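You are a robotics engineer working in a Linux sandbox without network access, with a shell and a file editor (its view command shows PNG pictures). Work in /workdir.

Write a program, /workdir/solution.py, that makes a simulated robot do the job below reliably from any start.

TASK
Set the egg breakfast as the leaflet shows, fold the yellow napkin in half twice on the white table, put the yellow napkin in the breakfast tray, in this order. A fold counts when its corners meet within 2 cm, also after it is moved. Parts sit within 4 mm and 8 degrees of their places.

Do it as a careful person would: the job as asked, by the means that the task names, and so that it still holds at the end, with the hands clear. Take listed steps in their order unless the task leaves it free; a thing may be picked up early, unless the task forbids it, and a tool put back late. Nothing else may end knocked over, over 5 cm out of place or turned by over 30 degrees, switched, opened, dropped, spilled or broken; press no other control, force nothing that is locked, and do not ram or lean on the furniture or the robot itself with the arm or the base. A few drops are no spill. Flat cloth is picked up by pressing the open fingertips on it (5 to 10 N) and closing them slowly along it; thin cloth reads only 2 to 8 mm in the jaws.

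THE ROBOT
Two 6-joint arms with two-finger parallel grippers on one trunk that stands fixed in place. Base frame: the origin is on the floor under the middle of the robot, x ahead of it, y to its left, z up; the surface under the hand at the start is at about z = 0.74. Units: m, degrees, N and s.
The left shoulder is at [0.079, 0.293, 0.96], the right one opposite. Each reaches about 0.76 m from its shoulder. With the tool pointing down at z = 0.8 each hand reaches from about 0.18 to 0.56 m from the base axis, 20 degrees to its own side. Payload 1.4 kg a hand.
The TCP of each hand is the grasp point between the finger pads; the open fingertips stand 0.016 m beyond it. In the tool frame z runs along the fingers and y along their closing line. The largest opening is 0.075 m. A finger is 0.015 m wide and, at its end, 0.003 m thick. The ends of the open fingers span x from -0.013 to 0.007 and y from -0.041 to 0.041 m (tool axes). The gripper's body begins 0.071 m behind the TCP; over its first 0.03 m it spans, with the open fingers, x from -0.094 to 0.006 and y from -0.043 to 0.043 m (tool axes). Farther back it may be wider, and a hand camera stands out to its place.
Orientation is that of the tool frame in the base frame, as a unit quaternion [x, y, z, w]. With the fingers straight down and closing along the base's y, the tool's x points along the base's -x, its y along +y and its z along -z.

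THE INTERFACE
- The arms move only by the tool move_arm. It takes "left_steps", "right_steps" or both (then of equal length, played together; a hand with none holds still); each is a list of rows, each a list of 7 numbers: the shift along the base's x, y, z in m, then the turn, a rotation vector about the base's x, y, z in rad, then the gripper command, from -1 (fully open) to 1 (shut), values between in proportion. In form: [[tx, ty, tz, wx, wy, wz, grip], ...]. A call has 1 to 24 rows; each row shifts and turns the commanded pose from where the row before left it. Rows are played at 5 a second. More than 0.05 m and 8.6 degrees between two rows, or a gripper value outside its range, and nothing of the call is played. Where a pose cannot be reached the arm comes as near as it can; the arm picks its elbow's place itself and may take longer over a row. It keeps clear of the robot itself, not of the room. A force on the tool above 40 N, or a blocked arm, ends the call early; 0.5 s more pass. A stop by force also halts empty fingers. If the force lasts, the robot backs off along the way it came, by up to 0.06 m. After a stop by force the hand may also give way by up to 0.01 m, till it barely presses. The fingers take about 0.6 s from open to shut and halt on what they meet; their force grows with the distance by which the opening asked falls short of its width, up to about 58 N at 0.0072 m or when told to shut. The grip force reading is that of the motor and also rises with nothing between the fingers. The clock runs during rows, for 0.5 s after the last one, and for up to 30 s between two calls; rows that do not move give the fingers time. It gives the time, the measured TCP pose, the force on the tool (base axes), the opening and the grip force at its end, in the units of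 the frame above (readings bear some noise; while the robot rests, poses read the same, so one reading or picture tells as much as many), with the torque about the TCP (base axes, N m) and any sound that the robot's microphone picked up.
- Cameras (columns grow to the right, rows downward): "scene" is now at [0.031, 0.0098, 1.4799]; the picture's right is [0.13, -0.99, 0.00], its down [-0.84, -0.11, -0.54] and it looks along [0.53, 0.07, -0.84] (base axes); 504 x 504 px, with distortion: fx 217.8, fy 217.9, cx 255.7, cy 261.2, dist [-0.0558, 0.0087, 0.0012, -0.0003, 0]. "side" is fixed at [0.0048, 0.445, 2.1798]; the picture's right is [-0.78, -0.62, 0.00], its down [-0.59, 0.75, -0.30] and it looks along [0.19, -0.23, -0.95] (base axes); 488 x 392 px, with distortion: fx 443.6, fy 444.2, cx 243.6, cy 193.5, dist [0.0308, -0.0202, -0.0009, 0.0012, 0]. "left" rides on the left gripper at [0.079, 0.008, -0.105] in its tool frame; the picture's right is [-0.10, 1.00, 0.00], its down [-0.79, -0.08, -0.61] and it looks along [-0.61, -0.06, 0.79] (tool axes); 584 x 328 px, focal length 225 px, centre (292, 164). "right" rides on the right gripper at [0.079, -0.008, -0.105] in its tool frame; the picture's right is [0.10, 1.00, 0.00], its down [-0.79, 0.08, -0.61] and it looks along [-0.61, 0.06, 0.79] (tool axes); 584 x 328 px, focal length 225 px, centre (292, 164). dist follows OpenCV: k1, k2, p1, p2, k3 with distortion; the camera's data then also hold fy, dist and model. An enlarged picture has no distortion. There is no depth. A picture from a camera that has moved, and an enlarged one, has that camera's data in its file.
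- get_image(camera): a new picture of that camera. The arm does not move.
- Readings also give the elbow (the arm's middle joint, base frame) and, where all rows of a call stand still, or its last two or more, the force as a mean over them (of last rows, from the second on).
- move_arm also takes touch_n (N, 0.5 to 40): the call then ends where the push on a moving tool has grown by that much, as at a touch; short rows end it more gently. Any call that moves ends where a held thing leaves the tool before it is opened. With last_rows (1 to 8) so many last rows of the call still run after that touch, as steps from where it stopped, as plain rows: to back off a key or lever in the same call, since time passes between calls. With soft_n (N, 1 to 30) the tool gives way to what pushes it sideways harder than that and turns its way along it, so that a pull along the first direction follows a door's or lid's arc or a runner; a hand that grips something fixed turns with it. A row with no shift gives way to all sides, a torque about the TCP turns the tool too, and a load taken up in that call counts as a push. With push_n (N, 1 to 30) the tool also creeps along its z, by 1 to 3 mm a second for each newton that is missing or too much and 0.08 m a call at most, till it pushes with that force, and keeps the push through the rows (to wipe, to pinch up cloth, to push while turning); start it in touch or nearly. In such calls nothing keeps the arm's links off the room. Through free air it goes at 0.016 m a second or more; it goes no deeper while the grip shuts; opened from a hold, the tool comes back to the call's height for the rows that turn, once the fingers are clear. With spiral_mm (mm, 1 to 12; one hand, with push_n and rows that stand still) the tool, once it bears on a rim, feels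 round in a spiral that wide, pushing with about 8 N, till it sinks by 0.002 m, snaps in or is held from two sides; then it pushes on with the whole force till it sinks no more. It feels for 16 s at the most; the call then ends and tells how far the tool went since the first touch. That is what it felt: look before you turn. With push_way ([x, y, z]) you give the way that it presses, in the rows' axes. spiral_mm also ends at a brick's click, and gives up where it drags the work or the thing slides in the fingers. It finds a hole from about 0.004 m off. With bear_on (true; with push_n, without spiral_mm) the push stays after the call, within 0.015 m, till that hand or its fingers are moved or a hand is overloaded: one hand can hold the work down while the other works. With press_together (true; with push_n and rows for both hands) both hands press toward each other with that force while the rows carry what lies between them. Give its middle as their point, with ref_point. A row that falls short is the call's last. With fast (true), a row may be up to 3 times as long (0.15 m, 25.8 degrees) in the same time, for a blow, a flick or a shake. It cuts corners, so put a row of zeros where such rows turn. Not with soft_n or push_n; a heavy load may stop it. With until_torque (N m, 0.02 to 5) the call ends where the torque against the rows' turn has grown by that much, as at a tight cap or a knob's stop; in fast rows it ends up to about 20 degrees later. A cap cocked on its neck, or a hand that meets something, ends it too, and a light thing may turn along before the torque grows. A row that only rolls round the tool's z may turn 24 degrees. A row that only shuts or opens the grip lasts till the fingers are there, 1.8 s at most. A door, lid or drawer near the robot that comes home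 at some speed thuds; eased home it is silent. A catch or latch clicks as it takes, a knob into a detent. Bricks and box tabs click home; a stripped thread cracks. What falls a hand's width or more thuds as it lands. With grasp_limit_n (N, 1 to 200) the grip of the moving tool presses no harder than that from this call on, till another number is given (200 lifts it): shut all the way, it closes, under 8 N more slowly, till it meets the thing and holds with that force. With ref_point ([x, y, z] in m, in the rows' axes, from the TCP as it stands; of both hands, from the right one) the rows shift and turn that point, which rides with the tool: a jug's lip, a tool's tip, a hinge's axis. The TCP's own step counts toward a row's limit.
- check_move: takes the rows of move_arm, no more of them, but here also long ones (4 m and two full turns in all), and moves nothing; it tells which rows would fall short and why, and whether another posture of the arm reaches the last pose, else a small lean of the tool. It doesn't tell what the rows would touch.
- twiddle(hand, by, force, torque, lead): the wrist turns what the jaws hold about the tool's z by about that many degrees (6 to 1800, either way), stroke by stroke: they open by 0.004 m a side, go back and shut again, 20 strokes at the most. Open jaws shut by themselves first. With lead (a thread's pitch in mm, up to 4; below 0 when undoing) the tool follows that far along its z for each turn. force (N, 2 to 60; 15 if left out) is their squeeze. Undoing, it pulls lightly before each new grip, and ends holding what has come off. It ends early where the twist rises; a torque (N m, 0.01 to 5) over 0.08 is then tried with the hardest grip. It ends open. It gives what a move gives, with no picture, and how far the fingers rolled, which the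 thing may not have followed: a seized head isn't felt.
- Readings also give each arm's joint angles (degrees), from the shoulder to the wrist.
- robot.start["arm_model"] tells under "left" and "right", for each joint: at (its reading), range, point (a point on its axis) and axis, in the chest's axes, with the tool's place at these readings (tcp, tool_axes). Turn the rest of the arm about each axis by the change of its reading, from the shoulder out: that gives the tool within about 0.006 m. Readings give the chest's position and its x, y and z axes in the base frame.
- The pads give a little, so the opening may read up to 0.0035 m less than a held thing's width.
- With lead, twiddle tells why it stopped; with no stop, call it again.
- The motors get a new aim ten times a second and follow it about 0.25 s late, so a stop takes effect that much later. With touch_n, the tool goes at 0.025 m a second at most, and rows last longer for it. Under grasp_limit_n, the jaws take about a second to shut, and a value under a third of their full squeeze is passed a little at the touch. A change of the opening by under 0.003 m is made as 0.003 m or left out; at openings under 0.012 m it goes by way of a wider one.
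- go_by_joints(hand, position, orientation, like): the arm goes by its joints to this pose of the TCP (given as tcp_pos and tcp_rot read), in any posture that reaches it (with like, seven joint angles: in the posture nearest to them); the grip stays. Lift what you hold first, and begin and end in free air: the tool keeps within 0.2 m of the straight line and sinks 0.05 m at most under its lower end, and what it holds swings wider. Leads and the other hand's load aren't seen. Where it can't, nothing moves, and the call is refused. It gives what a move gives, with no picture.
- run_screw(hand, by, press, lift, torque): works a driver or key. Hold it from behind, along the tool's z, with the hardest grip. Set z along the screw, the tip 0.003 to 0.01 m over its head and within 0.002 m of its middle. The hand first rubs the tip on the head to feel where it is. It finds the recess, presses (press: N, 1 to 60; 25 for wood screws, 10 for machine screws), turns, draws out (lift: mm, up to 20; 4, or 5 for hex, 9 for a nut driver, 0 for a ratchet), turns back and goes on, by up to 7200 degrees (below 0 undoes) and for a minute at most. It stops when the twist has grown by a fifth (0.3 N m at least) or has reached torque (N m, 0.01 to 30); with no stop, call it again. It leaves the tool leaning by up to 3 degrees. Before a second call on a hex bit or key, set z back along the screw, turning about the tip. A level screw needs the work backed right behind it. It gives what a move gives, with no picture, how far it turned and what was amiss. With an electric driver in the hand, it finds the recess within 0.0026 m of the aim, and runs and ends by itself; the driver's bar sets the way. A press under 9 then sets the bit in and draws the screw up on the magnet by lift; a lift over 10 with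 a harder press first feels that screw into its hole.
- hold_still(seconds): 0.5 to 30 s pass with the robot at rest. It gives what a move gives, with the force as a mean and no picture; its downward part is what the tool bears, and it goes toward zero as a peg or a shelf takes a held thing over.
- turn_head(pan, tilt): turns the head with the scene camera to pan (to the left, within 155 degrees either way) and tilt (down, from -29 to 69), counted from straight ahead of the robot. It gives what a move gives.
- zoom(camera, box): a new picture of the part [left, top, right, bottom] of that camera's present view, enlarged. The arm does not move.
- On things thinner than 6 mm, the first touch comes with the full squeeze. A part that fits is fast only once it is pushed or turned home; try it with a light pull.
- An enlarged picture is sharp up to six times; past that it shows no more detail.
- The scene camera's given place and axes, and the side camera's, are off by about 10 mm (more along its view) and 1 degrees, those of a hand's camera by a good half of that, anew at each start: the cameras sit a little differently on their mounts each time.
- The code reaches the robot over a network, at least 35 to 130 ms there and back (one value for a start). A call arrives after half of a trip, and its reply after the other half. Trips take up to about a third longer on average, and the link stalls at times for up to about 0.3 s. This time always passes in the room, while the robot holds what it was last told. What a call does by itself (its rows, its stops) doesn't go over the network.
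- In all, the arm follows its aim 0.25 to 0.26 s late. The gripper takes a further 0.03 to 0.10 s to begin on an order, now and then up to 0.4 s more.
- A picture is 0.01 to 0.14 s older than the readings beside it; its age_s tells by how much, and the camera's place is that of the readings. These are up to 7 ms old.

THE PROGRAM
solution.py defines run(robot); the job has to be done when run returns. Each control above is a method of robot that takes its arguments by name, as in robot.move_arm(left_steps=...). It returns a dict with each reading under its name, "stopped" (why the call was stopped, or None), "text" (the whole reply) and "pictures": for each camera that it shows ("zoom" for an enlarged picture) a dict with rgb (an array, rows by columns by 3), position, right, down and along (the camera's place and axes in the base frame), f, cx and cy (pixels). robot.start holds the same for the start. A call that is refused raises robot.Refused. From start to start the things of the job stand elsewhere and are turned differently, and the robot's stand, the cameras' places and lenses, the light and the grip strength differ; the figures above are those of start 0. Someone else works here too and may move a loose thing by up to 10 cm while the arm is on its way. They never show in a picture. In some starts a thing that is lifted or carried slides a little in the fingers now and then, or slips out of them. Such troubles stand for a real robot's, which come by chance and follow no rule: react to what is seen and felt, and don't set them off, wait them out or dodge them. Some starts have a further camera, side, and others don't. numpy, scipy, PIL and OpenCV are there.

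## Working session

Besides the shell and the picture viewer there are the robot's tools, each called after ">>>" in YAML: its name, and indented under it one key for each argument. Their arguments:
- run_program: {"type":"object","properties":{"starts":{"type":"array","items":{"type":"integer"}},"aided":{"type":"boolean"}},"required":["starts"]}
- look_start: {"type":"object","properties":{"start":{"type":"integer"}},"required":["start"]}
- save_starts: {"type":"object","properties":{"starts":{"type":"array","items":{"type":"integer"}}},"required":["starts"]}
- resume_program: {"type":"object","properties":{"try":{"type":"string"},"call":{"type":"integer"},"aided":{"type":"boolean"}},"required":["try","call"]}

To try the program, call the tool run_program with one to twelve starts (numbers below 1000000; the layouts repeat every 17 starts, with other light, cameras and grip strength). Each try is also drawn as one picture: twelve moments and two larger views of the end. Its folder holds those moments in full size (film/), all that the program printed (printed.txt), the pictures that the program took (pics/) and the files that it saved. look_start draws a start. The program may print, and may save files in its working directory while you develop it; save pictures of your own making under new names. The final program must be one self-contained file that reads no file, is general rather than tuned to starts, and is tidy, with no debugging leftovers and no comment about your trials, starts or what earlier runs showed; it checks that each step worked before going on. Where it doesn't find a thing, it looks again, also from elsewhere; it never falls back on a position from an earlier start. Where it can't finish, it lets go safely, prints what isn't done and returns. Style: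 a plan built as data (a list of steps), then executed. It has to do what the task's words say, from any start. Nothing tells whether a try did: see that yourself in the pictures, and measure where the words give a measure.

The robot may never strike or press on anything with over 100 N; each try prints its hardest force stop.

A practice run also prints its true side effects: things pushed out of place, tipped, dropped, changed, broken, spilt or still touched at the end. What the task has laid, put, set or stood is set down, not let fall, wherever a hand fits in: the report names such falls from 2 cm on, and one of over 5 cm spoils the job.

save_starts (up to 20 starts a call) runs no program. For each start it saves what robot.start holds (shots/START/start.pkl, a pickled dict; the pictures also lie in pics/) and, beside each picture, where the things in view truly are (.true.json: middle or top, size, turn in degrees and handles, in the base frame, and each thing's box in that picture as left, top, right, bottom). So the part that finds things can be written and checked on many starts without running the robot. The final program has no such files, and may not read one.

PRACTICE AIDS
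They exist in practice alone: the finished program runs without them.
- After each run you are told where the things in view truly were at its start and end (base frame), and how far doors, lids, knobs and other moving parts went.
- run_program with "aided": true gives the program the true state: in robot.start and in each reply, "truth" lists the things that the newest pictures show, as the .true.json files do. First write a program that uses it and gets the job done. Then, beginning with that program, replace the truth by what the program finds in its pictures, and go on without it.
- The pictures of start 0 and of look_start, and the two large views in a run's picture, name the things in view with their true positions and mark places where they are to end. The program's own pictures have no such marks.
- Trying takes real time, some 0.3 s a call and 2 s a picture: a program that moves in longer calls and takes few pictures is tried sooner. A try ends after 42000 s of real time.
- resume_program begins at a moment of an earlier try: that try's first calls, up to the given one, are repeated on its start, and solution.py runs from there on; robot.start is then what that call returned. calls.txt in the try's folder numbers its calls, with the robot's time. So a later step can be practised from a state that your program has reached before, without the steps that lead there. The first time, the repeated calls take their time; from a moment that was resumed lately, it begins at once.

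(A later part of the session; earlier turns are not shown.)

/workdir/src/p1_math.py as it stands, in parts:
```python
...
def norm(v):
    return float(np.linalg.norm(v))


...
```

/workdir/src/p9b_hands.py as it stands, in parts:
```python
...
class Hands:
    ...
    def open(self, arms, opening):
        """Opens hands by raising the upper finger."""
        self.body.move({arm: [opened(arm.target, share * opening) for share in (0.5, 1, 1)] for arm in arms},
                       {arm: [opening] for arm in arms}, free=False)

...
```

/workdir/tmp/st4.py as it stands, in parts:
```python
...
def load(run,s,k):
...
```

```bash
cd /workdir && grep -l "slipped out" runs/03[3-9]_start*/log.txt runs/040*/log.txt 2>/dev/null; grep -h "ENDED\|FAILED" runs/03[6-9]_start*/log.txt runs/040*/log.txt | cut -c1-140; sed -n 20,118p src/p7_cell.py
```

```text
[156 t=378 r=1191] FAILED the salt shaker is not in its place
[111 t=160 r=1285] ENDED the napkin is not to be seen
[82 t=130 r=1245] FAILED set the salt shaker the salt shaker is not in its place
[98 t=130 r=2103] FAILED set the pepper shaker the pepper shaker is not in its place
[103 t=158 r=1571] FAILED set the pepper shaker the pepper shaker is not in its place
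[188 t=439 r=2382] FAILED complete the breakfast out of place: pepper shaker
[442 t=958 r=5438] FAILED have the breakfast still set out of place: pepper shaker
[129 t=214 r=1719] FAILED set the pepper shaker the pepper shaker is not in its place
[83 t=133 r=1275] FAILED set the salt shaker the salt shaker is not in its place
[99 t=133 r=2134] FAILED set the pepper shaker the pepper shaker is not in its place
[216 t=683 r=3053] FAILED complete the breakfast out of place: pepper shaker
[127 t=213 r=1669] FAILED set the pepper shaker the pepper shaker is not in its place
[212 t=485 r=2364] FAILED complete the breakfast out of place: pepper shaker
[143 t=252 r=1834] FAILED set the pepper shaker the pepper shaker is not in its place
[235 t=546 r=2649] FAILED complete the breakfast out of place: pepper shaker
[115 t=176 r=1543] FAILED set the pepper shaker the pepper shaker is not in its place
[111 t=193 r=1446] FAILED set the pepper shaker the pepper shaker is not in its place
[302 t=751 r=2859] FAILED complete the breakfast out of place: pepper shaker
[547 t=1107 r=5706] FAILED have the breakfast still set out of place: pepper shaker
[107 t=162 r=1421] FAILED set the pepper shaker the pepper shaker is not in its place
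[203 t=442 r=2216] FAILED complete the breakfast out of place: pepper shaker
[441 t=910 r=4911] FAILED have the breakfast still set out of place: pepper shaker
[199 t=307 r=2246] ENDED the fold has not come out square
[248 t=387 r=2893] ENDED the left arm cannot reach there

    def distance(self, points):
        return self.shape.distance(apply(inv(self.pose), points))


class Cell:
    """The robot together with what it knows of itself and of the tray."""
    VIEWS = [(0, 10, 0, 0.42), (35, 10, -15, 0.38), (-30, 25, 10, 0.34), (15, 18, 0, 0.33), (-15, 10, 5, 0.38), (0, 10, 0, 0.4)]

    def __init__(self, robot):
        self.body = Body(robot)
        self.belief = Belief(self.body)
        self.backdrop, self.whites = Thing(Backdrop(), None), {}
        self.things = [self.backdrop]
        self.near, self.left = 0.0, 1.0

    def clearance(self, arm, T, opening, without=(), touching=False, loaded=True, litter=0.0):
        """How far an arm with its tool at T stays from the tray, the things, and the table with `litter` that high on it.

        With `loaded`, what the hand holds counts too.  With `touching`, the fingers may touch the table and the tray's floor.
        """
        centres, radii = arm.spheres(T, opening)
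        if arm.load and loaded:
            points = apply(T, arm.load.surface[::2])
            centres, radii = np.vstack([points, centres]), np.r_[np.zeros(len(points)), radii]
        wall, floor = TRAY.distances(apply(inv(self.belief.tray), centres))
        floor = np.minimum(floor, outside(centres, [self.near, -2, 0], [2, self.left, TABLE + litter]))
        if touching:
            floor[-2 * len(arm.FINGER):] = 1
        gaps = [wall, floor] + [thing.distance(centres) for thing in self.things
                                if thing.pose is not None and thing not in without]
        return float((np.min(gaps, axis=0) - radii).min())

    def apart(self, poses, opening=OPEN):
        """How far the arms stay from each other; one with no pose given stays where it is."""
        (a, ra), (b, rb) = (arm.spheres(poses[arm] if arm in poses else arm.target, opening) for arm in self.body.arms)
        return float((np.linalg.norm(a[:, None] - b, axis=2) - ra[:, None] - rb).min())

    def travel(self, targets, openings=None, speed=0.18):
        """Swings tools to their targets, as high as it takes to pass all else."""
        paths = {}
        for arm, T in targets.items():
            if arm.margin(T) < 0:
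                raise Trouble(f'the {arm.side} arm cannot reach there')

            def room(P):
                return min(self.clearance(arm, P, OPEN), arm.guard(P), self.apart({arm: P}))

            wanted = min(30 * MM, room(arm.target) - MM, room(T) - MM)
            options = [arm.sweep(T, speed, rise * DEG) for rise in (0, 6, 13, 22, 35)]
            paths[arm] = max(options, key=lambda path: min(wanted, *map(room, path)))
        return self.body.move(paths, openings and {arm: [opening] for arm, opening in openings.items()}, rest=1)

    def park(self, *arms):
        """Swings arms to the sides, out of the scene camera's view of the table."""
        rests = {arm: np.radians([72 * arm.sign, 14, 82, 80, 0, 0]) for arm in arms}
        away = {arm: arm.forward(q) for arm, q in rests.items() if np.abs(arm.q - q).max() > 10 * DEG}
        if away:
            self.travel(away, speed=0.22)

    def find_tray(self):
        """Finds the tray anywhere on the table, with the head turned if need be."""
        belief = self.belief
        self.park(*self.body.arms)
        for pan in (None, 0, -25, 25):
            if pan is not None:
                self.body.turn_head(pan, 57)
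            whole = belief.look(None, box(0.22, 0.72, -0.6, 0.45))
            self.whites['scene'], guess = whole.white(), tray_guess(whole)
            if guess is None:
                continue
            picture = self.tray_picture(guess)
            guess = Fit(TRAY, [picture], guess, spread(10 * MM, np.array([0.5, 0.5, 4]) * DEG), 12 * MM).pose
            both = [Fit(TRAY, [picture], guess @ pose(rotation=rot(turn * Z)), spread(2 * MM, DEG), 3 * MM)
                    for turn in (0, np.pi)]
            seen = max(both, key=lambda fit: fit.support).pose
            belief.put_tray(pose(picture.onto(picture.project(seen[:3, 3]), TABLE), seen[:3, :3]), 20 * MM)
            if belief.see_tray(None, [picture], 8 * MM, search=True, least=0.5, hint=seen):
                self.backdrop.pose = pose(belief.tray[:3, 3] + (TRAY.HALF[1] + 5 * MM) * X)
                return
        raise Trouble('the breakfast tray is not to be seen')

    def tray_picture(self, T):
        return self.belief.look(None, apply(T, box(-0.145, 0.145, -0.2, 0.2, 0, 0.02)))

    def tray_view(self, arm, turn, tilt, lean, distance):
        """A reachable pose, clear of the table, from which the hand's camera has the tray in view."""
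        centre = self.belief.tray[:3, 3]
        outward = unit((centre - arm.base) * [1, 1, 0])
        R = pointing(heading(outward) + turn * DEG, tilt * DEG, lean * DEG)
        position = centre - R @ (arm.mount[:3, 3] + distance * unit([-0.35, 0, 1]))
        position[2] = max(position[2], SAFE)
        for back in np.arange(0, 0.4, 0.02):
            T = pose(position - back * outward, R)
            if arm.margin(T) > 4 * DEG:
                return T
        return None

    def calibrate(self, arm):
```

```bash
cd /workdir && cat > tmp/mv.py <<'E'
import pickle,glob,numpy as np,collections
n=0
for d in sorted(glob.glob('runs/0[2-4]*_start*')):
    try: L=pickle.load(open(d+'/log.pkl','rb'))
    except Exception: continue
    n+=1; last={}
    for k,(name,a,r) in enumerate(L):
        if 'truth' not in r: continue
        hands=[np.array(r[s+'_tcp_pos']) for s in ('left','right') if s+'_tcp_pos' in r]
        for t in r['truth']:
            if t['name'] in ('breakfast tray','yellow napkin') or 'leaflet' in t['name']:
                p=np.array(t['own_corners']) if 'own_corners' in t else np.array([t.get('centre',t.get('top'))])
                if t['name'] in last:
                    k0,p0=last[t['name']]; mv=np.linalg.norm(p-p0,axis=1)
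                    low=min([min(L[j][2].get(s+'_tcp_pos',[0,0,9])[2] for s in ('left','right')) for j in range(k0,k+1)])
                    if mv.min()>.012 and (low>.83 or t['name']!='yellow napkin') and p[:,2].max()<.9: print(d,t['name'],k0,k,(mv*1000).round(),round(low,2))
                last[t['name']]=(k,p)
print(n)
E
nohup python3 tmp/mv.py > tmp/mv.txt 2>&1 &
```

```text
(no output)
```

>>> run_program:
  starts: [332,333,334,335,336,337,338,339,340,341,342,343]
  aided: true

```text
start 332: the program ran to its end; ended at 484 s after 317 calls; force stops 0; side effects: none; picture: runs/041_start332/film.png
truly, at the start (base frame, m): breakfast tray middle [0.526, -0.123, 0.751], turned -92.0 degrees; egg cup middle [0.513, -0.317, 0.765], turned -172.0 degrees; brown boiled egg middle [0.451, -0.481, 0.768], turned -64.0 degrees; egg cup middle [0.496, -0.393, 0.765], turned -89.0 degrees; white boiled egg middle [0.549, -0.484, 0.768], turned -4.0 degrees; salt shaker middle [0.645, -0.323, 0.772], turned -89.0 degrees; pepper shaker middle [0.646, -0.391, 0.772], turned -89.0 degrees; wooden egg spoon middle [0.416, -0.36, 0.756], turned -89.0 degrees; yellow napkin middle [0.529, 0.217, 0.742], its own corners [[0.695, 0.029, 0.74], [0.72, 0.382, 0.74], [0.361, 0.403, 0.74], [0.336, 0.055, 0.74]], 100% lying open; white table top [0.646, -0.29, 0.74], turned 90.0 degrees; breakfast tray top [0.469, -0.121, 0.746], turned -92.0 degrees; egg cup tray middle [0.521, -0.359, 0.748], turned -89.0 degrees
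truly, at the end (base frame, m): breakfast tray middle [0.526, -0.123, 0.751], turned -92.0 degrees; egg cup middle [0.513, -0.317, 0.765], turned -172.0 degrees; brown boiled egg middle [0.451, -0.481, 0.768], turned -64.0 degrees; egg cup middle [0.496, -0.393, 0.765], turned -89.0 degrees; white boiled egg middle [0.549, -0.484, 0.768], turned -4.0 degrees; salt shaker middle [0.645, -0.323, 0.772], turned -89.0 degrees; pepper shaker middle [0.646, -0.391, 0.772], turned -89.0 degrees; wooden egg spoon middle [0.416, -0.36, 0.756], turned -89.0 degrees; yellow napkin middle [0.48, -0.127, 0.753], its own corners [[0.409, -0.043, 0.746], [0.422, -0.041, 0.748], [0.407, -0.054, 0.75], [0.4, -0.06, 0.746]], 25% lying open; white table top [0.646, -0.29, 0.74], turned 90.0 degrees; breakfast tray top [0.469, -0.121, 0.746], turned -92.0 degrees

start 333: the program ran to its end; ended at 470 s after 287 calls; force stops 0; side effects: none; picture: runs/041_start333/film.png
truly, at the start (base frame, m): breakfast tray middle [0.525, -0.217, 0.751], turned -93.0 degrees; egg cup middle [0.482, -0.416, 0.765], turned -89.0 degrees; brown boiled egg middle [0.56, -0.587, 0.768], turned 35.0 degrees; egg cup middle [0.452, -0.602, 0.761], turned 121.0 degrees; white boiled egg middle [0.512, -0.475, 0.772], turned -4.0 degrees; salt shaker middle [0.632, -0.412, 0.772], turned -89.0 degrees; pepper shaker middle [0.634, -0.48, 0.772], turned -89.0 degrees; wooden egg spoon middle [0.403, -0.453, 0.756], turned -89.0 degrees; yellow napkin middle [0.523, 0.123, 0.742], its own corners [[0.702, -0.053, 0.74], [0.703, 0.3, 0.74], [0.343, 0.298, 0.74], [0.341, -0.052, 0.74]], 100% lying open; white table top [0.646, -0.39, 0.74], turned 90.0 degrees; breakfast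 tray top [0.467, -0.214, 0.746], turned -93.0 degrees; egg cup tray middle [0.508, -0.45, 0.748], turned -89.0 degrees
truly, at the end (base frame, m): breakfast tray middle [0.525, -0.217, 0.751], turned -93.0 degrees; egg cup middle [0.482, -0.416, 0.765], turned -89.0 degrees; brown boiled egg middle [0.56, -0.587, 0.768], turned 35.0 degrees; egg cup middle [0.452, -0.602, 0.761], turned 121.0 degrees; white boiled egg middle [0.512, -0.475, 0.772], turned -4.0 degrees; salt shaker middle [0.632, -0.412, 0.772], turned -89.0 degrees; pepper shaker middle [0.634, -0.48, 0.772], turned -89.0 degrees; wooden egg spoon middle [0.403, -0.453, 0.756], turned -89.0 degrees; yellow napkin middle [0.477, -0.214, 0.751], its own corners [[0.396, -0.135, 0.746], [0.409, -0.142, 0.753], [0.405, -0.142, 0.747], [0.397, -0.138, 0.746]], 25% lying open; white table top [0.646, -0.39, 0.74], turned 90.0 degrees; breakfast tray top [0.467, -0.214, 0.746], turned -93.0 degrees

start 334: the program ran to its end; ended at 442 s after 275 calls; force stops 0; side effects: none; picture: runs/041_start334/film.png
truly, at the start (base frame, m): breakfast tray middle [0.406, -0.057, 0.751], turned -89.0 degrees; egg cup middle [0.394, -0.274, 0.765], turned 153.0 degrees; brown boiled egg middle [0.356, -0.457, 0.768], turned 4.0 degrees; egg cup middle [0.39, -0.349, 0.765], turned -87.0 degrees; white boiled egg middle [0.427, -0.465, 0.768], turned 31.0 degrees; salt shaker middle [0.536, -0.274, 0.772], turned -87.0 degrees; pepper shaker middle [0.54, -0.342, 0.772], turned -87.0 degrees; wooden egg spoon middle [0.308, -0.32, 0.756], turned -87.0 degrees; yellow napkin middle [0.393, 0.259, 0.742], its own corners [[0.582, 0.094, 0.74], [0.562, 0.447, 0.74], [0.203, 0.422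, 0.74], [0.223, 0.074, 0.74]], 100% lying open; white table top [0.546, -0.24, 0.74], turned 90.0 degrees; breakfast tray top [0.349, -0.058, 0.746], turned -89.0 degrees; egg cup tray middle [0.413, -0.314, 0.748], turned -87.0 degrees
truly, at the end (base frame, m): breakfast tray middle [0.406, -0.057, 0.751], turned -89.0 degrees; egg cup middle [0.394, -0.274, 0.765], turned 153.0 degrees; brown boiled egg middle [0.356, -0.457, 0.768], turned 4.0 degrees; egg cup middle [0.39, -0.349, 0.765], turned -87.0 degrees; white boiled egg middle [0.427, -0.465, 0.768], turned 31.0 degrees; salt shaker middle [0.536, -0.274, 0.772], turned -87.0 degrees; pepper shaker middle [0.54, -0.342, 0.772], turned -87.0 degrees; wooden egg spoon middle [0.308, -0.32, 0.756], turned -87.0 degrees; yellow napkin middle [0.345, -0.047, 0.752], its own corners [[0.264, 0.022, 0.749], [0.272, 0.013, 0.76], [0.269, 0.002, 0.758], [0.265, 0.017, 0.748]], 24% lying open; white table top [0.546, -0.24, 0.74], turned 90.0 degrees; breakfast tray top [0.349, -0.058, 0.746], turned -89.0 degrees

start 335: the program ran to its end; ended at 444 s after 264 calls; force stops 0; side effects: none; picture: runs/041_start335/film.png
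truly, at the start (base frame, m): breakfast tray middle [0.461, -0.113, 0.751], turned -94.0 degrees; egg cup middle [0.422, -0.314, 0.765], turned 1.0 degrees; brown boiled egg middle [0.509, -0.395, 0.776], turned -91.0 degrees; egg cup middle [0.437, -0.496, 0.761], turned 83.0 degrees; white boiled egg middle [0.441, -0.387, 0.772], turned 91.0 degrees; salt shaker middle [0.585, -0.328, 0.772], turned -91.0 degrees; pepper shaker middle [0.584, -0.396, 0.772], turned -91.0 degrees; wooden egg spoon middle [0.355, -0.359, 0.756], turned -91.0 degrees; yellow napkin middle [0.441, 0.207, 0.742], its own corners [[0.632, 0.044, 0.74], [0.607, 0.397, 0.74], [0.249, 0.368, 0.74], [0.273, 0.019, 0.74]], 100% lying open; white table top [0.596, -0.29, 0.74], turned 90.0 degrees; breakfast tray top [0.404, -0.11, 0.746], turned -94.0 degrees; egg cup tray middle [0.46, -0.36, 0.748], turned -91.0 degrees
truly, at the end (base frame, m): breakfast tray middle [0.461, -0.113, 0.751], turned -94.0 degrees; egg cup middle [0.422, -0.314, 0.765], turned 1.0 degrees; brown boiled egg middle [0.509, -0.395, 0.776], turned -91.0 degrees; egg cup middle [0.437, -0.496, 0.761], turned 83.0 degrees; white boiled egg middle [0.441, -0.387, 0.772], turned 91.0 degrees; salt shaker middle [0.585, -0.328, 0.772], turned -91.0 degrees; pepper shaker middle [0.584, -0.396, 0.772], turned -91.0 degrees; wooden egg spoon middle [0.355, -0.359, 0.756], turned -91.0 degrees; yellow napkin middle [0.414, -0.109, 0.752], its own corners [[0.341, -0.017, 0.746], [0.353, -0.021, 0.747], [0.342, -0.038, 0.747], [0.337, -0.036, 0.746]], 25% lying open; white table top [0.596, -0.29, 0.74], turned 90.0 degrees; breakfast tray top [0.404, -0.11, 0.746], turned -94.0 degrees

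start 336: the program ran to its end; ended at 432 s after 244 calls; force stops 0; side effects: none; picture: runs/041_start336/film.png
truly, at the start (base frame, m): breakfast tray middle [0.41, -0.108, 0.751], turned 92.0 degrees; egg cup middle [0.356, -0.319, 0.765], turned -115.0 degrees; brown boiled egg middle [0.384, -0.514, 0.768], turned 157.0 degrees; egg cup middle [0.456, -0.465, 0.761], turned 6.0 degrees; white boiled egg middle [0.454, -0.322, 0.776], turned -92.0 degrees; salt shaker middle [0.529, -0.324, 0.772], turned -92.0 degrees; pepper shaker middle [0.527, -0.392, 0.772], turned -92.0 degrees; wooden egg spoon middle [0.298, -0.351, 0.756], turned -92.0 degrees; yellow napkin middle [0.421, 0.199, 0.742], its own corners [[0.6, 0.023, 0.74], [0.601, 0.376, 0.74], [0.24, 0.373, 0.74], [0.24, 0.024, 0.74]], 100% lying open; white table top [0.546, -0.29, 0.74], turned 90.0 degrees; breakfast tray top [0.467, -0.106, 0.746], turned 92.0 degrees; egg cup tray middle [0.403, -0.354, 0.748], turned -92.0 degrees
truly, at the end (base frame, m): breakfast tray middle [0.41, -0.108, 0.751], turned 92.0 degrees; egg cup middle [0.356, -0.319, 0.765], turned -115.0 degrees; brown boiled egg middle [0.384, -0.514, 0.768], turned 157.0 degrees; egg cup middle [0.456, -0.465, 0.761], turned 6.0 degrees; white boiled egg middle [0.454, -0.322, 0.776], turned -92.0 degrees; salt shaker middle [0.529, -0.324, 0.772], turned -92.0 degrees; pepper shaker middle [0.527, -0.392, 0.772], turned -92.0 degrees; wooden egg spoon middle [0.298, -0.351, 0.756], turned -92.0 degrees; yellow napkin middle [0.474, -0.103, 0.753], its own corners [[0.389, -0.032, 0.746], [0.398, -0.04, 0.748], [0.396, -0.027, 0.747], [0.387, -0.032, 0.747]], 23% lying open; white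 table top [0.546, -0.29, 0.74], turned 90.0 degrees; breakfast tray top [0.467, -0.106, 0.746], turned 92.0 degrees; egg cup tray middle [0.403, -0.354, 0.748], turned -92.0 degrees

start 337: the program ran to its end; ended at 505 s after 296 calls; force stops 0; side effects: none; picture: runs/041_start337/film.png
truly, at the start (base frame, m): breakfast tray middle [0.477, -0.071, 0.751], turned 92.0 degrees; egg cup middle [0.405, -0.352, 0.765], turned 90.0 degrees; brown boiled egg middle [0.398, -0.307, 0.765], turned 53.0 degrees; egg cup middle [0.5, -0.441, 0.761], turned 12.0 degrees; white boiled egg middle [0.428, -0.456, 0.768], turned -26.0 degrees; salt shaker middle [0.583, -0.276, 0.772], turned -90.0 degrees; pepper shaker middle [0.583, -0.344, 0.772], turned -90.0 degrees; wooden egg spoon middle [0.353, -0.311, 0.756], turned -90.0 degrees; yellow napkin middle [0.471, 0.249, 0.742], its own corners [[0.65, 0.073, 0.74], [0.651, 0.426, 0.74], [0.29, 0.423, 0.74], [0.29, 0.074, 0.74]], 100% lying open; white table top [0.596, -0.24, 0.74], turned 90.0 degrees; breakfast tray top [0.535, -0.069, 0.746], turned 92.0 degrees; egg cup tray middle [0.458, -0.31, 0.748], turned -90.0 degrees
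truly, at the end (base frame, m): breakfast tray middle [0.477, -0.071, 0.751], turned 92.0 degrees; egg cup middle [0.405, -0.352, 0.765], turned 90.0 degrees; brown boiled egg middle [0.398, -0.307, 0.765], turned 53.0 degrees; egg cup middle [0.5, -0.441, 0.761], turned 12.0 degrees; white boiled egg middle [0.428, -0.456, 0.768], turned -26.0 degrees; salt shaker middle [0.583, -0.276, 0.772], turned -90.0 degrees; pepper shaker middle [0.583, -0.344, 0.772], turned -90.0 degrees; wooden egg spoon middle [0.353, -0.311, 0.756], turned -90.0 degrees; yellow napkin middle [0.522, -0.059, 0.755], its own corners [[0.45, 0.013, 0.746], [0.451, 0.016, 0.752], [0.45, 0.0, 0.75], [0.45, 0.006, 0.751]], 23% lying open; white table top [0.596, -0.24, 0.74], turned 90.0 degrees; breakfast tray top [0.535, -0.069, 0.746], turned 92.0 degrees

start 338: the program ran to its end; ended at 452 s after 266 calls; force stops 0; side effects: none; picture: runs/041_start338/film.png
truly, at the start (base frame, m): breakfast tray middle [0.404, -0.137, 0.751], turned -93.0 degrees; egg cup middle [0.366, -0.323, 0.765], turned -89.0 degrees; brown boiled egg middle [0.453, -0.458, 0.768], turned -81.0 degrees; egg cup middle [0.364, -0.451, 0.761], turned -74.0 degrees; white boiled egg middle [0.441, -0.322, 0.776], turned -89.0 degrees; salt shaker middle [0.516, -0.32, 0.772], turned -89.0 degrees; pepper shaker middle [0.517, -0.388, 0.772], turned -89.0 degrees; wooden egg spoon middle [0.286, -0.358, 0.756], turned -89.0 degrees; yellow napkin middle [0.408, 0.222, 0.742], its own corners [[0.581, 0.04, 0.74], [0.593, 0.393, 0.74], [0.234, 0.402, 0.74], [0.221, 0.053, 0.74]], 100% lying open; white table top [0.546, -0.29, 0.74], turned 90.0 degrees; breakfast tray top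 [0.347, -0.134, 0.746], turned -93.0 degrees; egg cup tray middle [0.391, -0.356, 0.748], turned -89.0 degrees
truly, at the end (base frame, m): breakfast tray middle [0.404, -0.137, 0.751], turned -93.0 degrees; egg cup middle [0.366, -0.323, 0.765], turned -89.0 degrees; brown boiled egg middle [0.453, -0.458, 0.768], turned -81.0 degrees; egg cup middle [0.364, -0.451, 0.761], turned -74.0 degrees; white boiled egg middle [0.441, -0.322, 0.776], turned -89.0 degrees; salt shaker middle [0.516, -0.32, 0.772], turned -89.0 degrees; pepper shaker middle [0.517, -0.388, 0.772], turned -89.0 degrees; wooden egg spoon middle [0.286, -0.358, 0.756], turned -89.0 degrees; yellow napkin middle [0.341, -0.124, 0.752], its own corners [[0.27, -0.052, 0.75], [0.276, -0.063, 0.751], [0.277, -0.06, 0.749], [0.268, -0.053, 0.75]], 24% lying open; white table top [0.546, -0.29, 0.74], turned 90.0 degrees; breakfast tray top [0.347, -0.134, 0.746], turned -93.0 degrees; egg cup tray middle [0.391, -0.356, 0.748], turned -89.0 degrees

start 339: the program ran to its end; ended at 446 s after 266 calls; force stops 0; side effects: none; picture: runs/041_start339/film.png
truly, at the start (base frame, m): breakfast tray middle [0.495, -0.242, 0.751], turned -92.0 degrees; egg cup middle [0.439, -0.506, 0.765], turned 89.0 degrees; brown boiled egg middle [0.508, -0.494, 0.776], turned -90.0 degrees; egg cup middle [0.478, -0.614, 0.761], turned 131.0 degrees; white boiled egg middle [0.508, -0.426, 0.776], turned -90.0 degrees; salt shaker middle [0.583, -0.426, 0.772], turned -90.0 degrees; pepper shaker middle [0.583, -0.494, 0.772], turned -90.0 degrees; wooden egg spoon middle [0.353, -0.461, 0.756], turned -90.0 degrees; yellow napkin middle [0.473, 0.112, 0.742], its own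 corners [[0.623, -0.089, 0.74], [0.678, 0.26, 0.74], [0.321, 0.312, 0.74], [0.267, -0.033, 0.74]], 100% lying open; white table top [0.596, -0.39, 0.74], turned 90.0 degrees; breakfast tray top [0.437, -0.24, 0.746], turned -92.0 degrees; egg cup tray middle [0.458, -0.46, 0.748], turned -90.0 degrees
truly, at the end (base frame, m): breakfast tray middle [0.495, -0.242, 0.751], turned -92.0 degrees; egg cup middle [0.439, -0.506, 0.765], turned 89.0 degrees; brown boiled egg middle [0.508, -0.494, 0.776], turned -90.0 degrees; egg cup middle [0.478, -0.614, 0.761], turned 131.0 degrees; white boiled egg middle [0.508, -0.426, 0.776], turned -90.0 degrees; salt shaker middle [0.583, -0.426, 0.772], turned -90.0 degrees; pepper shaker middle [0.583, -0.494, 0.772], turned -90.0 degrees; wooden egg spoon middle [0.353, -0.461, 0.756], turned -90.0 degrees; yellow napkin middle [0.453, -0.239, 0.754], its own corners [[0.376, -0.156, 0.746], [0.384, -0.16, 0.747], [0.376, -0.172, 0.748], [0.379, -0.157, 0.747]], 23% lying open; white table top [0.596, -0.39, 0.74], turned 90.0 degrees; breakfast tray top [0.437, -0.24, 0.746], turned -92.0 degrees; egg cup tray middle [0.458, -0.46, 0.748], turned -90.0 degrees

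start 340: the program ran to its end; ended at 526 s after 313 calls; force stops 0; side effects: none; picture: runs/041_start340/film.png
truly, at the start (base frame, m): breakfast tray middle [0.46, -0.02, 0.751], turned -96.0 degrees; egg cup middle [0.412, -0.222, 0.765], turned -91.0 degrees; brown boiled egg middle [0.511, -0.377, 0.768], turned -163.0 degrees; egg cup middle [0.43, -0.411, 0.761], turned 118.0 degrees; white boiled egg middle [0.487, -0.224, 0.776], turned -91.0 degrees; salt shaker middle [0.562, -0.225, 0.772], turned -91.0 degrees; pepper shaker middle [0.561, -0.293, 0.772], turned -91.0 degrees; wooden egg spoon middle [0.331, -0.256, 0.756], turned -91.0 degrees; yellow napkin middle [0.44, 0.291, 0.742], its own corners [[0.619, 0.115, 0.74], [0.62, 0.469, 0.74], [0.26, 0.465, 0.74], [0.259, 0.116, 0.74]], 100% lying open; white table top [0.596, -0.19, 0.74], turned 90.0 degrees; breakfast tray top [0.403, -0.014, 0.746], turned -96.0 degrees; egg cup tray middle [0.436, -0.257, 0.748], turned -91.0 degrees
truly, at the end (base frame, m): breakfast tray middle [0.46, -0.024, 0.751], turned -95.0 degrees; egg cup middle [0.412, -0.222, 0.765], turned -91.0 degrees; brown boiled egg middle [0.511, -0.377, 0.768], turned -163.0 degrees; egg cup middle [0.43, -0.411, 0.761], turned 118.0 degrees; white boiled egg middle [0.487, -0.224, 0.776], turned -91.0 degrees; salt shaker middle [0.562, -0.225, 0.772], turned -91.0 degrees; pepper shaker middle [0.561, -0.293, 0.772], turned -91.0 degrees; wooden egg spoon middle [0.331, -0.256, 0.756], turned -91.0 degrees; yellow napkin middle [0.399, -0.021, 0.753], its own corners [[0.332, 0.071, 0.746], [0.342, 0.069, 0.749], [0.33, 0.065, 0.749], [0.333, 0.067, 0.747]], 23% lying open; white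 table top [0.596, -0.19, 0.74], turned 90.0 degrees; breakfast tray top [0.402, -0.019, 0.746], turned -95.0 degrees

start 341: the program ran to its end; ended at 460 s after 284 calls; force stops 0; side effects: none; picture: runs/041_start341/film.png
truly, at the start (base frame, m): breakfast tray middle [0.444, -0.028, 0.751], turned -95.0 degrees; egg cup middle [0.431, -0.229, 0.765], turned -87.0 degrees; brown boiled egg middle [0.509, -0.292, 0.776], turned -87.0 degrees; egg cup middle [0.435, -0.297, 0.765], turned -87.0 degrees; white boiled egg middle [0.424, -0.412, 0.768], turned 34.0 degrees; salt shaker middle [0.58, -0.22, 0.772], turned -87.0 degrees; pepper shaker middle [0.584, -0.288, 0.772], turned -87.0 degrees; wooden egg spoon middle [0.353, -0.268, 0.756], turned -87.0 degrees; yellow napkin middle [0.444, 0.319, 0.742], its own corners [[0.623, 0.143, 0.74], [0.624, 0.496, 0.74], [0.264, 0.494, 0.74], [0.263, 0.144, 0.74]], 100% lying open; white table top [0.596, -0.19, 0.74], turned 90.0 degrees; breakfast tray top [0.387, -0.024, 0.746], turned -95.0 degrees; egg cup tray middle [0.458, -0.261, 0.748], turned -87.0 degrees
truly, at the end (base frame, m): breakfast tray middle [0.444, -0.028, 0.751], turned -95.0 degrees; egg cup middle [0.431, -0.229, 0.765], turned -87.0 degrees; brown boiled egg middle [0.509, -0.292, 0.776], turned -87.0 degrees; egg cup middle [0.435, -0.297, 0.765], turned -87.0 degrees; white boiled egg middle [0.424, -0.412, 0.768], turned 34.0 degrees; salt shaker middle [0.58, -0.22, 0.772], turned -87.0 degrees; pepper shaker middle [0.584, -0.288, 0.772], turned -87.0 degrees; wooden egg spoon middle [0.353, -0.268, 0.756], turned -87.0 degrees; yellow napkin middle [0.391, -0.02, 0.754], its own corners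 [[0.316, 0.058, 0.748], [0.32, 0.047, 0.75], [0.313, 0.042, 0.75], [0.322, 0.044, 0.749]], 24% lying open; white table top [0.596, -0.19, 0.74], turned 90.0 degrees; breakfast tray top [0.387, -0.024, 0.746], turned -95.0 degrees

start 342: the program ran to its end; ended at 546 s after 351 calls; force stops 0; side effects: none; picture: runs/041_start342/film.png
truly, at the start (base frame, m): breakfast tray middle [0.522, -0.155, 0.751], turned -84.0 degrees; egg cup middle [0.528, -0.554, 0.761], turned 168.0 degrees; brown boiled egg middle [0.538, -0.445, 0.776], turned -94.0 degrees; egg cup middle [0.465, -0.41, 0.765], turned 130.0 degrees; white boiled egg middle [0.542, -0.377, 0.776], turned -94.0 degrees; salt shaker middle [0.617, -0.382, 0.772], turned -94.0 degrees; pepper shaker middle [0.613, -0.45, 0.772], turned -94.0 degrees; wooden egg spoon middle [0.385, -0.401, 0.756], turned -94.0 degrees; yellow napkin middle [0.515, 0.129, 0.742], its own corners [[0.693, -0.049, 0.74], [0.696, 0.305, 0.74], [0.336, 0.304, 0.74], [0.333, -0.045, 0.74]], 100% lying open; white table top [0.646, -0.34, 0.74], turned 90.0 degrees; breakfast tray top [0.465, -0.162, 0.746], turned -84.0 degrees; egg cup tray middle [0.49, -0.407, 0.748], turned -94.0 degrees
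truly, at the end (base frame, m): breakfast tray middle [0.522, -0.16, 0.751], turned -83.0 degrees; egg cup middle [0.528, -0.554, 0.761], turned 168.0 degrees; brown boiled egg middle [0.538, -0.445, 0.776], turned -94.0 degrees; egg cup middle [0.465, -0.41, 0.765], turned 130.0 degrees; white boiled egg middle [0.542, -0.377, 0.776], turned -94.0 degrees; salt shaker middle [0.617, -0.382, 0.772], turned -94.0 degrees; pepper shaker middle [0.613, -0.45, 0.772], turned -94.0 degrees; wooden egg spoon middle [0.385, -0.401, 0.756], turned -94.0 degrees; yellow napkin middle [0.472, -0.169, 0.751], its own corners [[0.383, -0.103, 0.746], [0.397, -0.101, 0.747], [0.387, -0.119, 0.748], [0.38, -0.115, 0.747]], 25% lying open; white table top [0.646, -0.34, 0.74], turned 90.0 degrees; breakfast tray top [0.465, -0.167, 0.746], turned -83.0 degrees

start 343: the program ran to its end; ended at 429 s after 268 calls; force stops 0; side effects: none; picture: runs/041_start343/film.png
truly, at the start (base frame, m): breakfast tray middle [0.502, -0.083, 0.751], turned -82.0 degrees; egg cup middle [0.483, -0.276, 0.765], turned -90.0 degrees; brown boiled egg middle [0.47, -0.344, 0.772], turned -161.0 degrees; egg cup middle [0.489, -0.45, 0.761], turned -88.0 degrees; white boiled egg middle [0.558, -0.276, 0.776], turned -90.0 degrees; salt shaker middle [0.633, -0.276, 0.772], turned -90.0 degrees; pepper shaker middle [0.633, -0.344, 0.772], turned -90.0 degrees; wooden egg spoon middle [0.403, -0.311, 0.756], turned -90.0 degrees; yellow napkin middle [0.484, 0.279, 0.742], its own corners [[0.669, 0.109, 0.74], [0.657, 0.463, 0.74], [0.298, 0.447, 0.74], [0.309, 0.098, 0.74]], 100% lying open; white table top [0.646, -0.24, 0.74], turned 90.0 degrees; breakfast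 tray top [0.445, -0.091, 0.746], turned -82.0 degrees; egg cup tray middle [0.508, -0.31, 0.748], turned -90.0 degrees
truly, at the end (base frame, m): breakfast tray middle [0.502, -0.083, 0.751], turned -82.0 degrees; egg cup middle [0.483, -0.276, 0.765], turned -90.0 degrees; brown boiled egg middle [0.47, -0.344, 0.772], turned -161.0 degrees; egg cup middle [0.489, -0.45, 0.761], turned -88.0 degrees; white boiled egg middle [0.558, -0.276, 0.776], turned -90.0 degrees; salt shaker middle [0.633, -0.276, 0.772], turned -90.0 degrees; pepper shaker middle [0.633, -0.344, 0.772], turned -90.0 degrees; wooden egg spoon middle [0.403, -0.311, 0.756], turned -90.0 degrees; yellow napkin middle [0.455, -0.092, 0.759], its own corners [[0.363, -0.026, 0.746], [0.453, -0.093, 0.773], [0.357, -0.035, 0.748], [0.362, -0.034, 0.746]], 22% lying open; white table top [0.646, -0.24, 0.74], turned 90.0 degrees; breakfast tray top [0.445, -0.091, 0.746], turned -82.0 degrees
```

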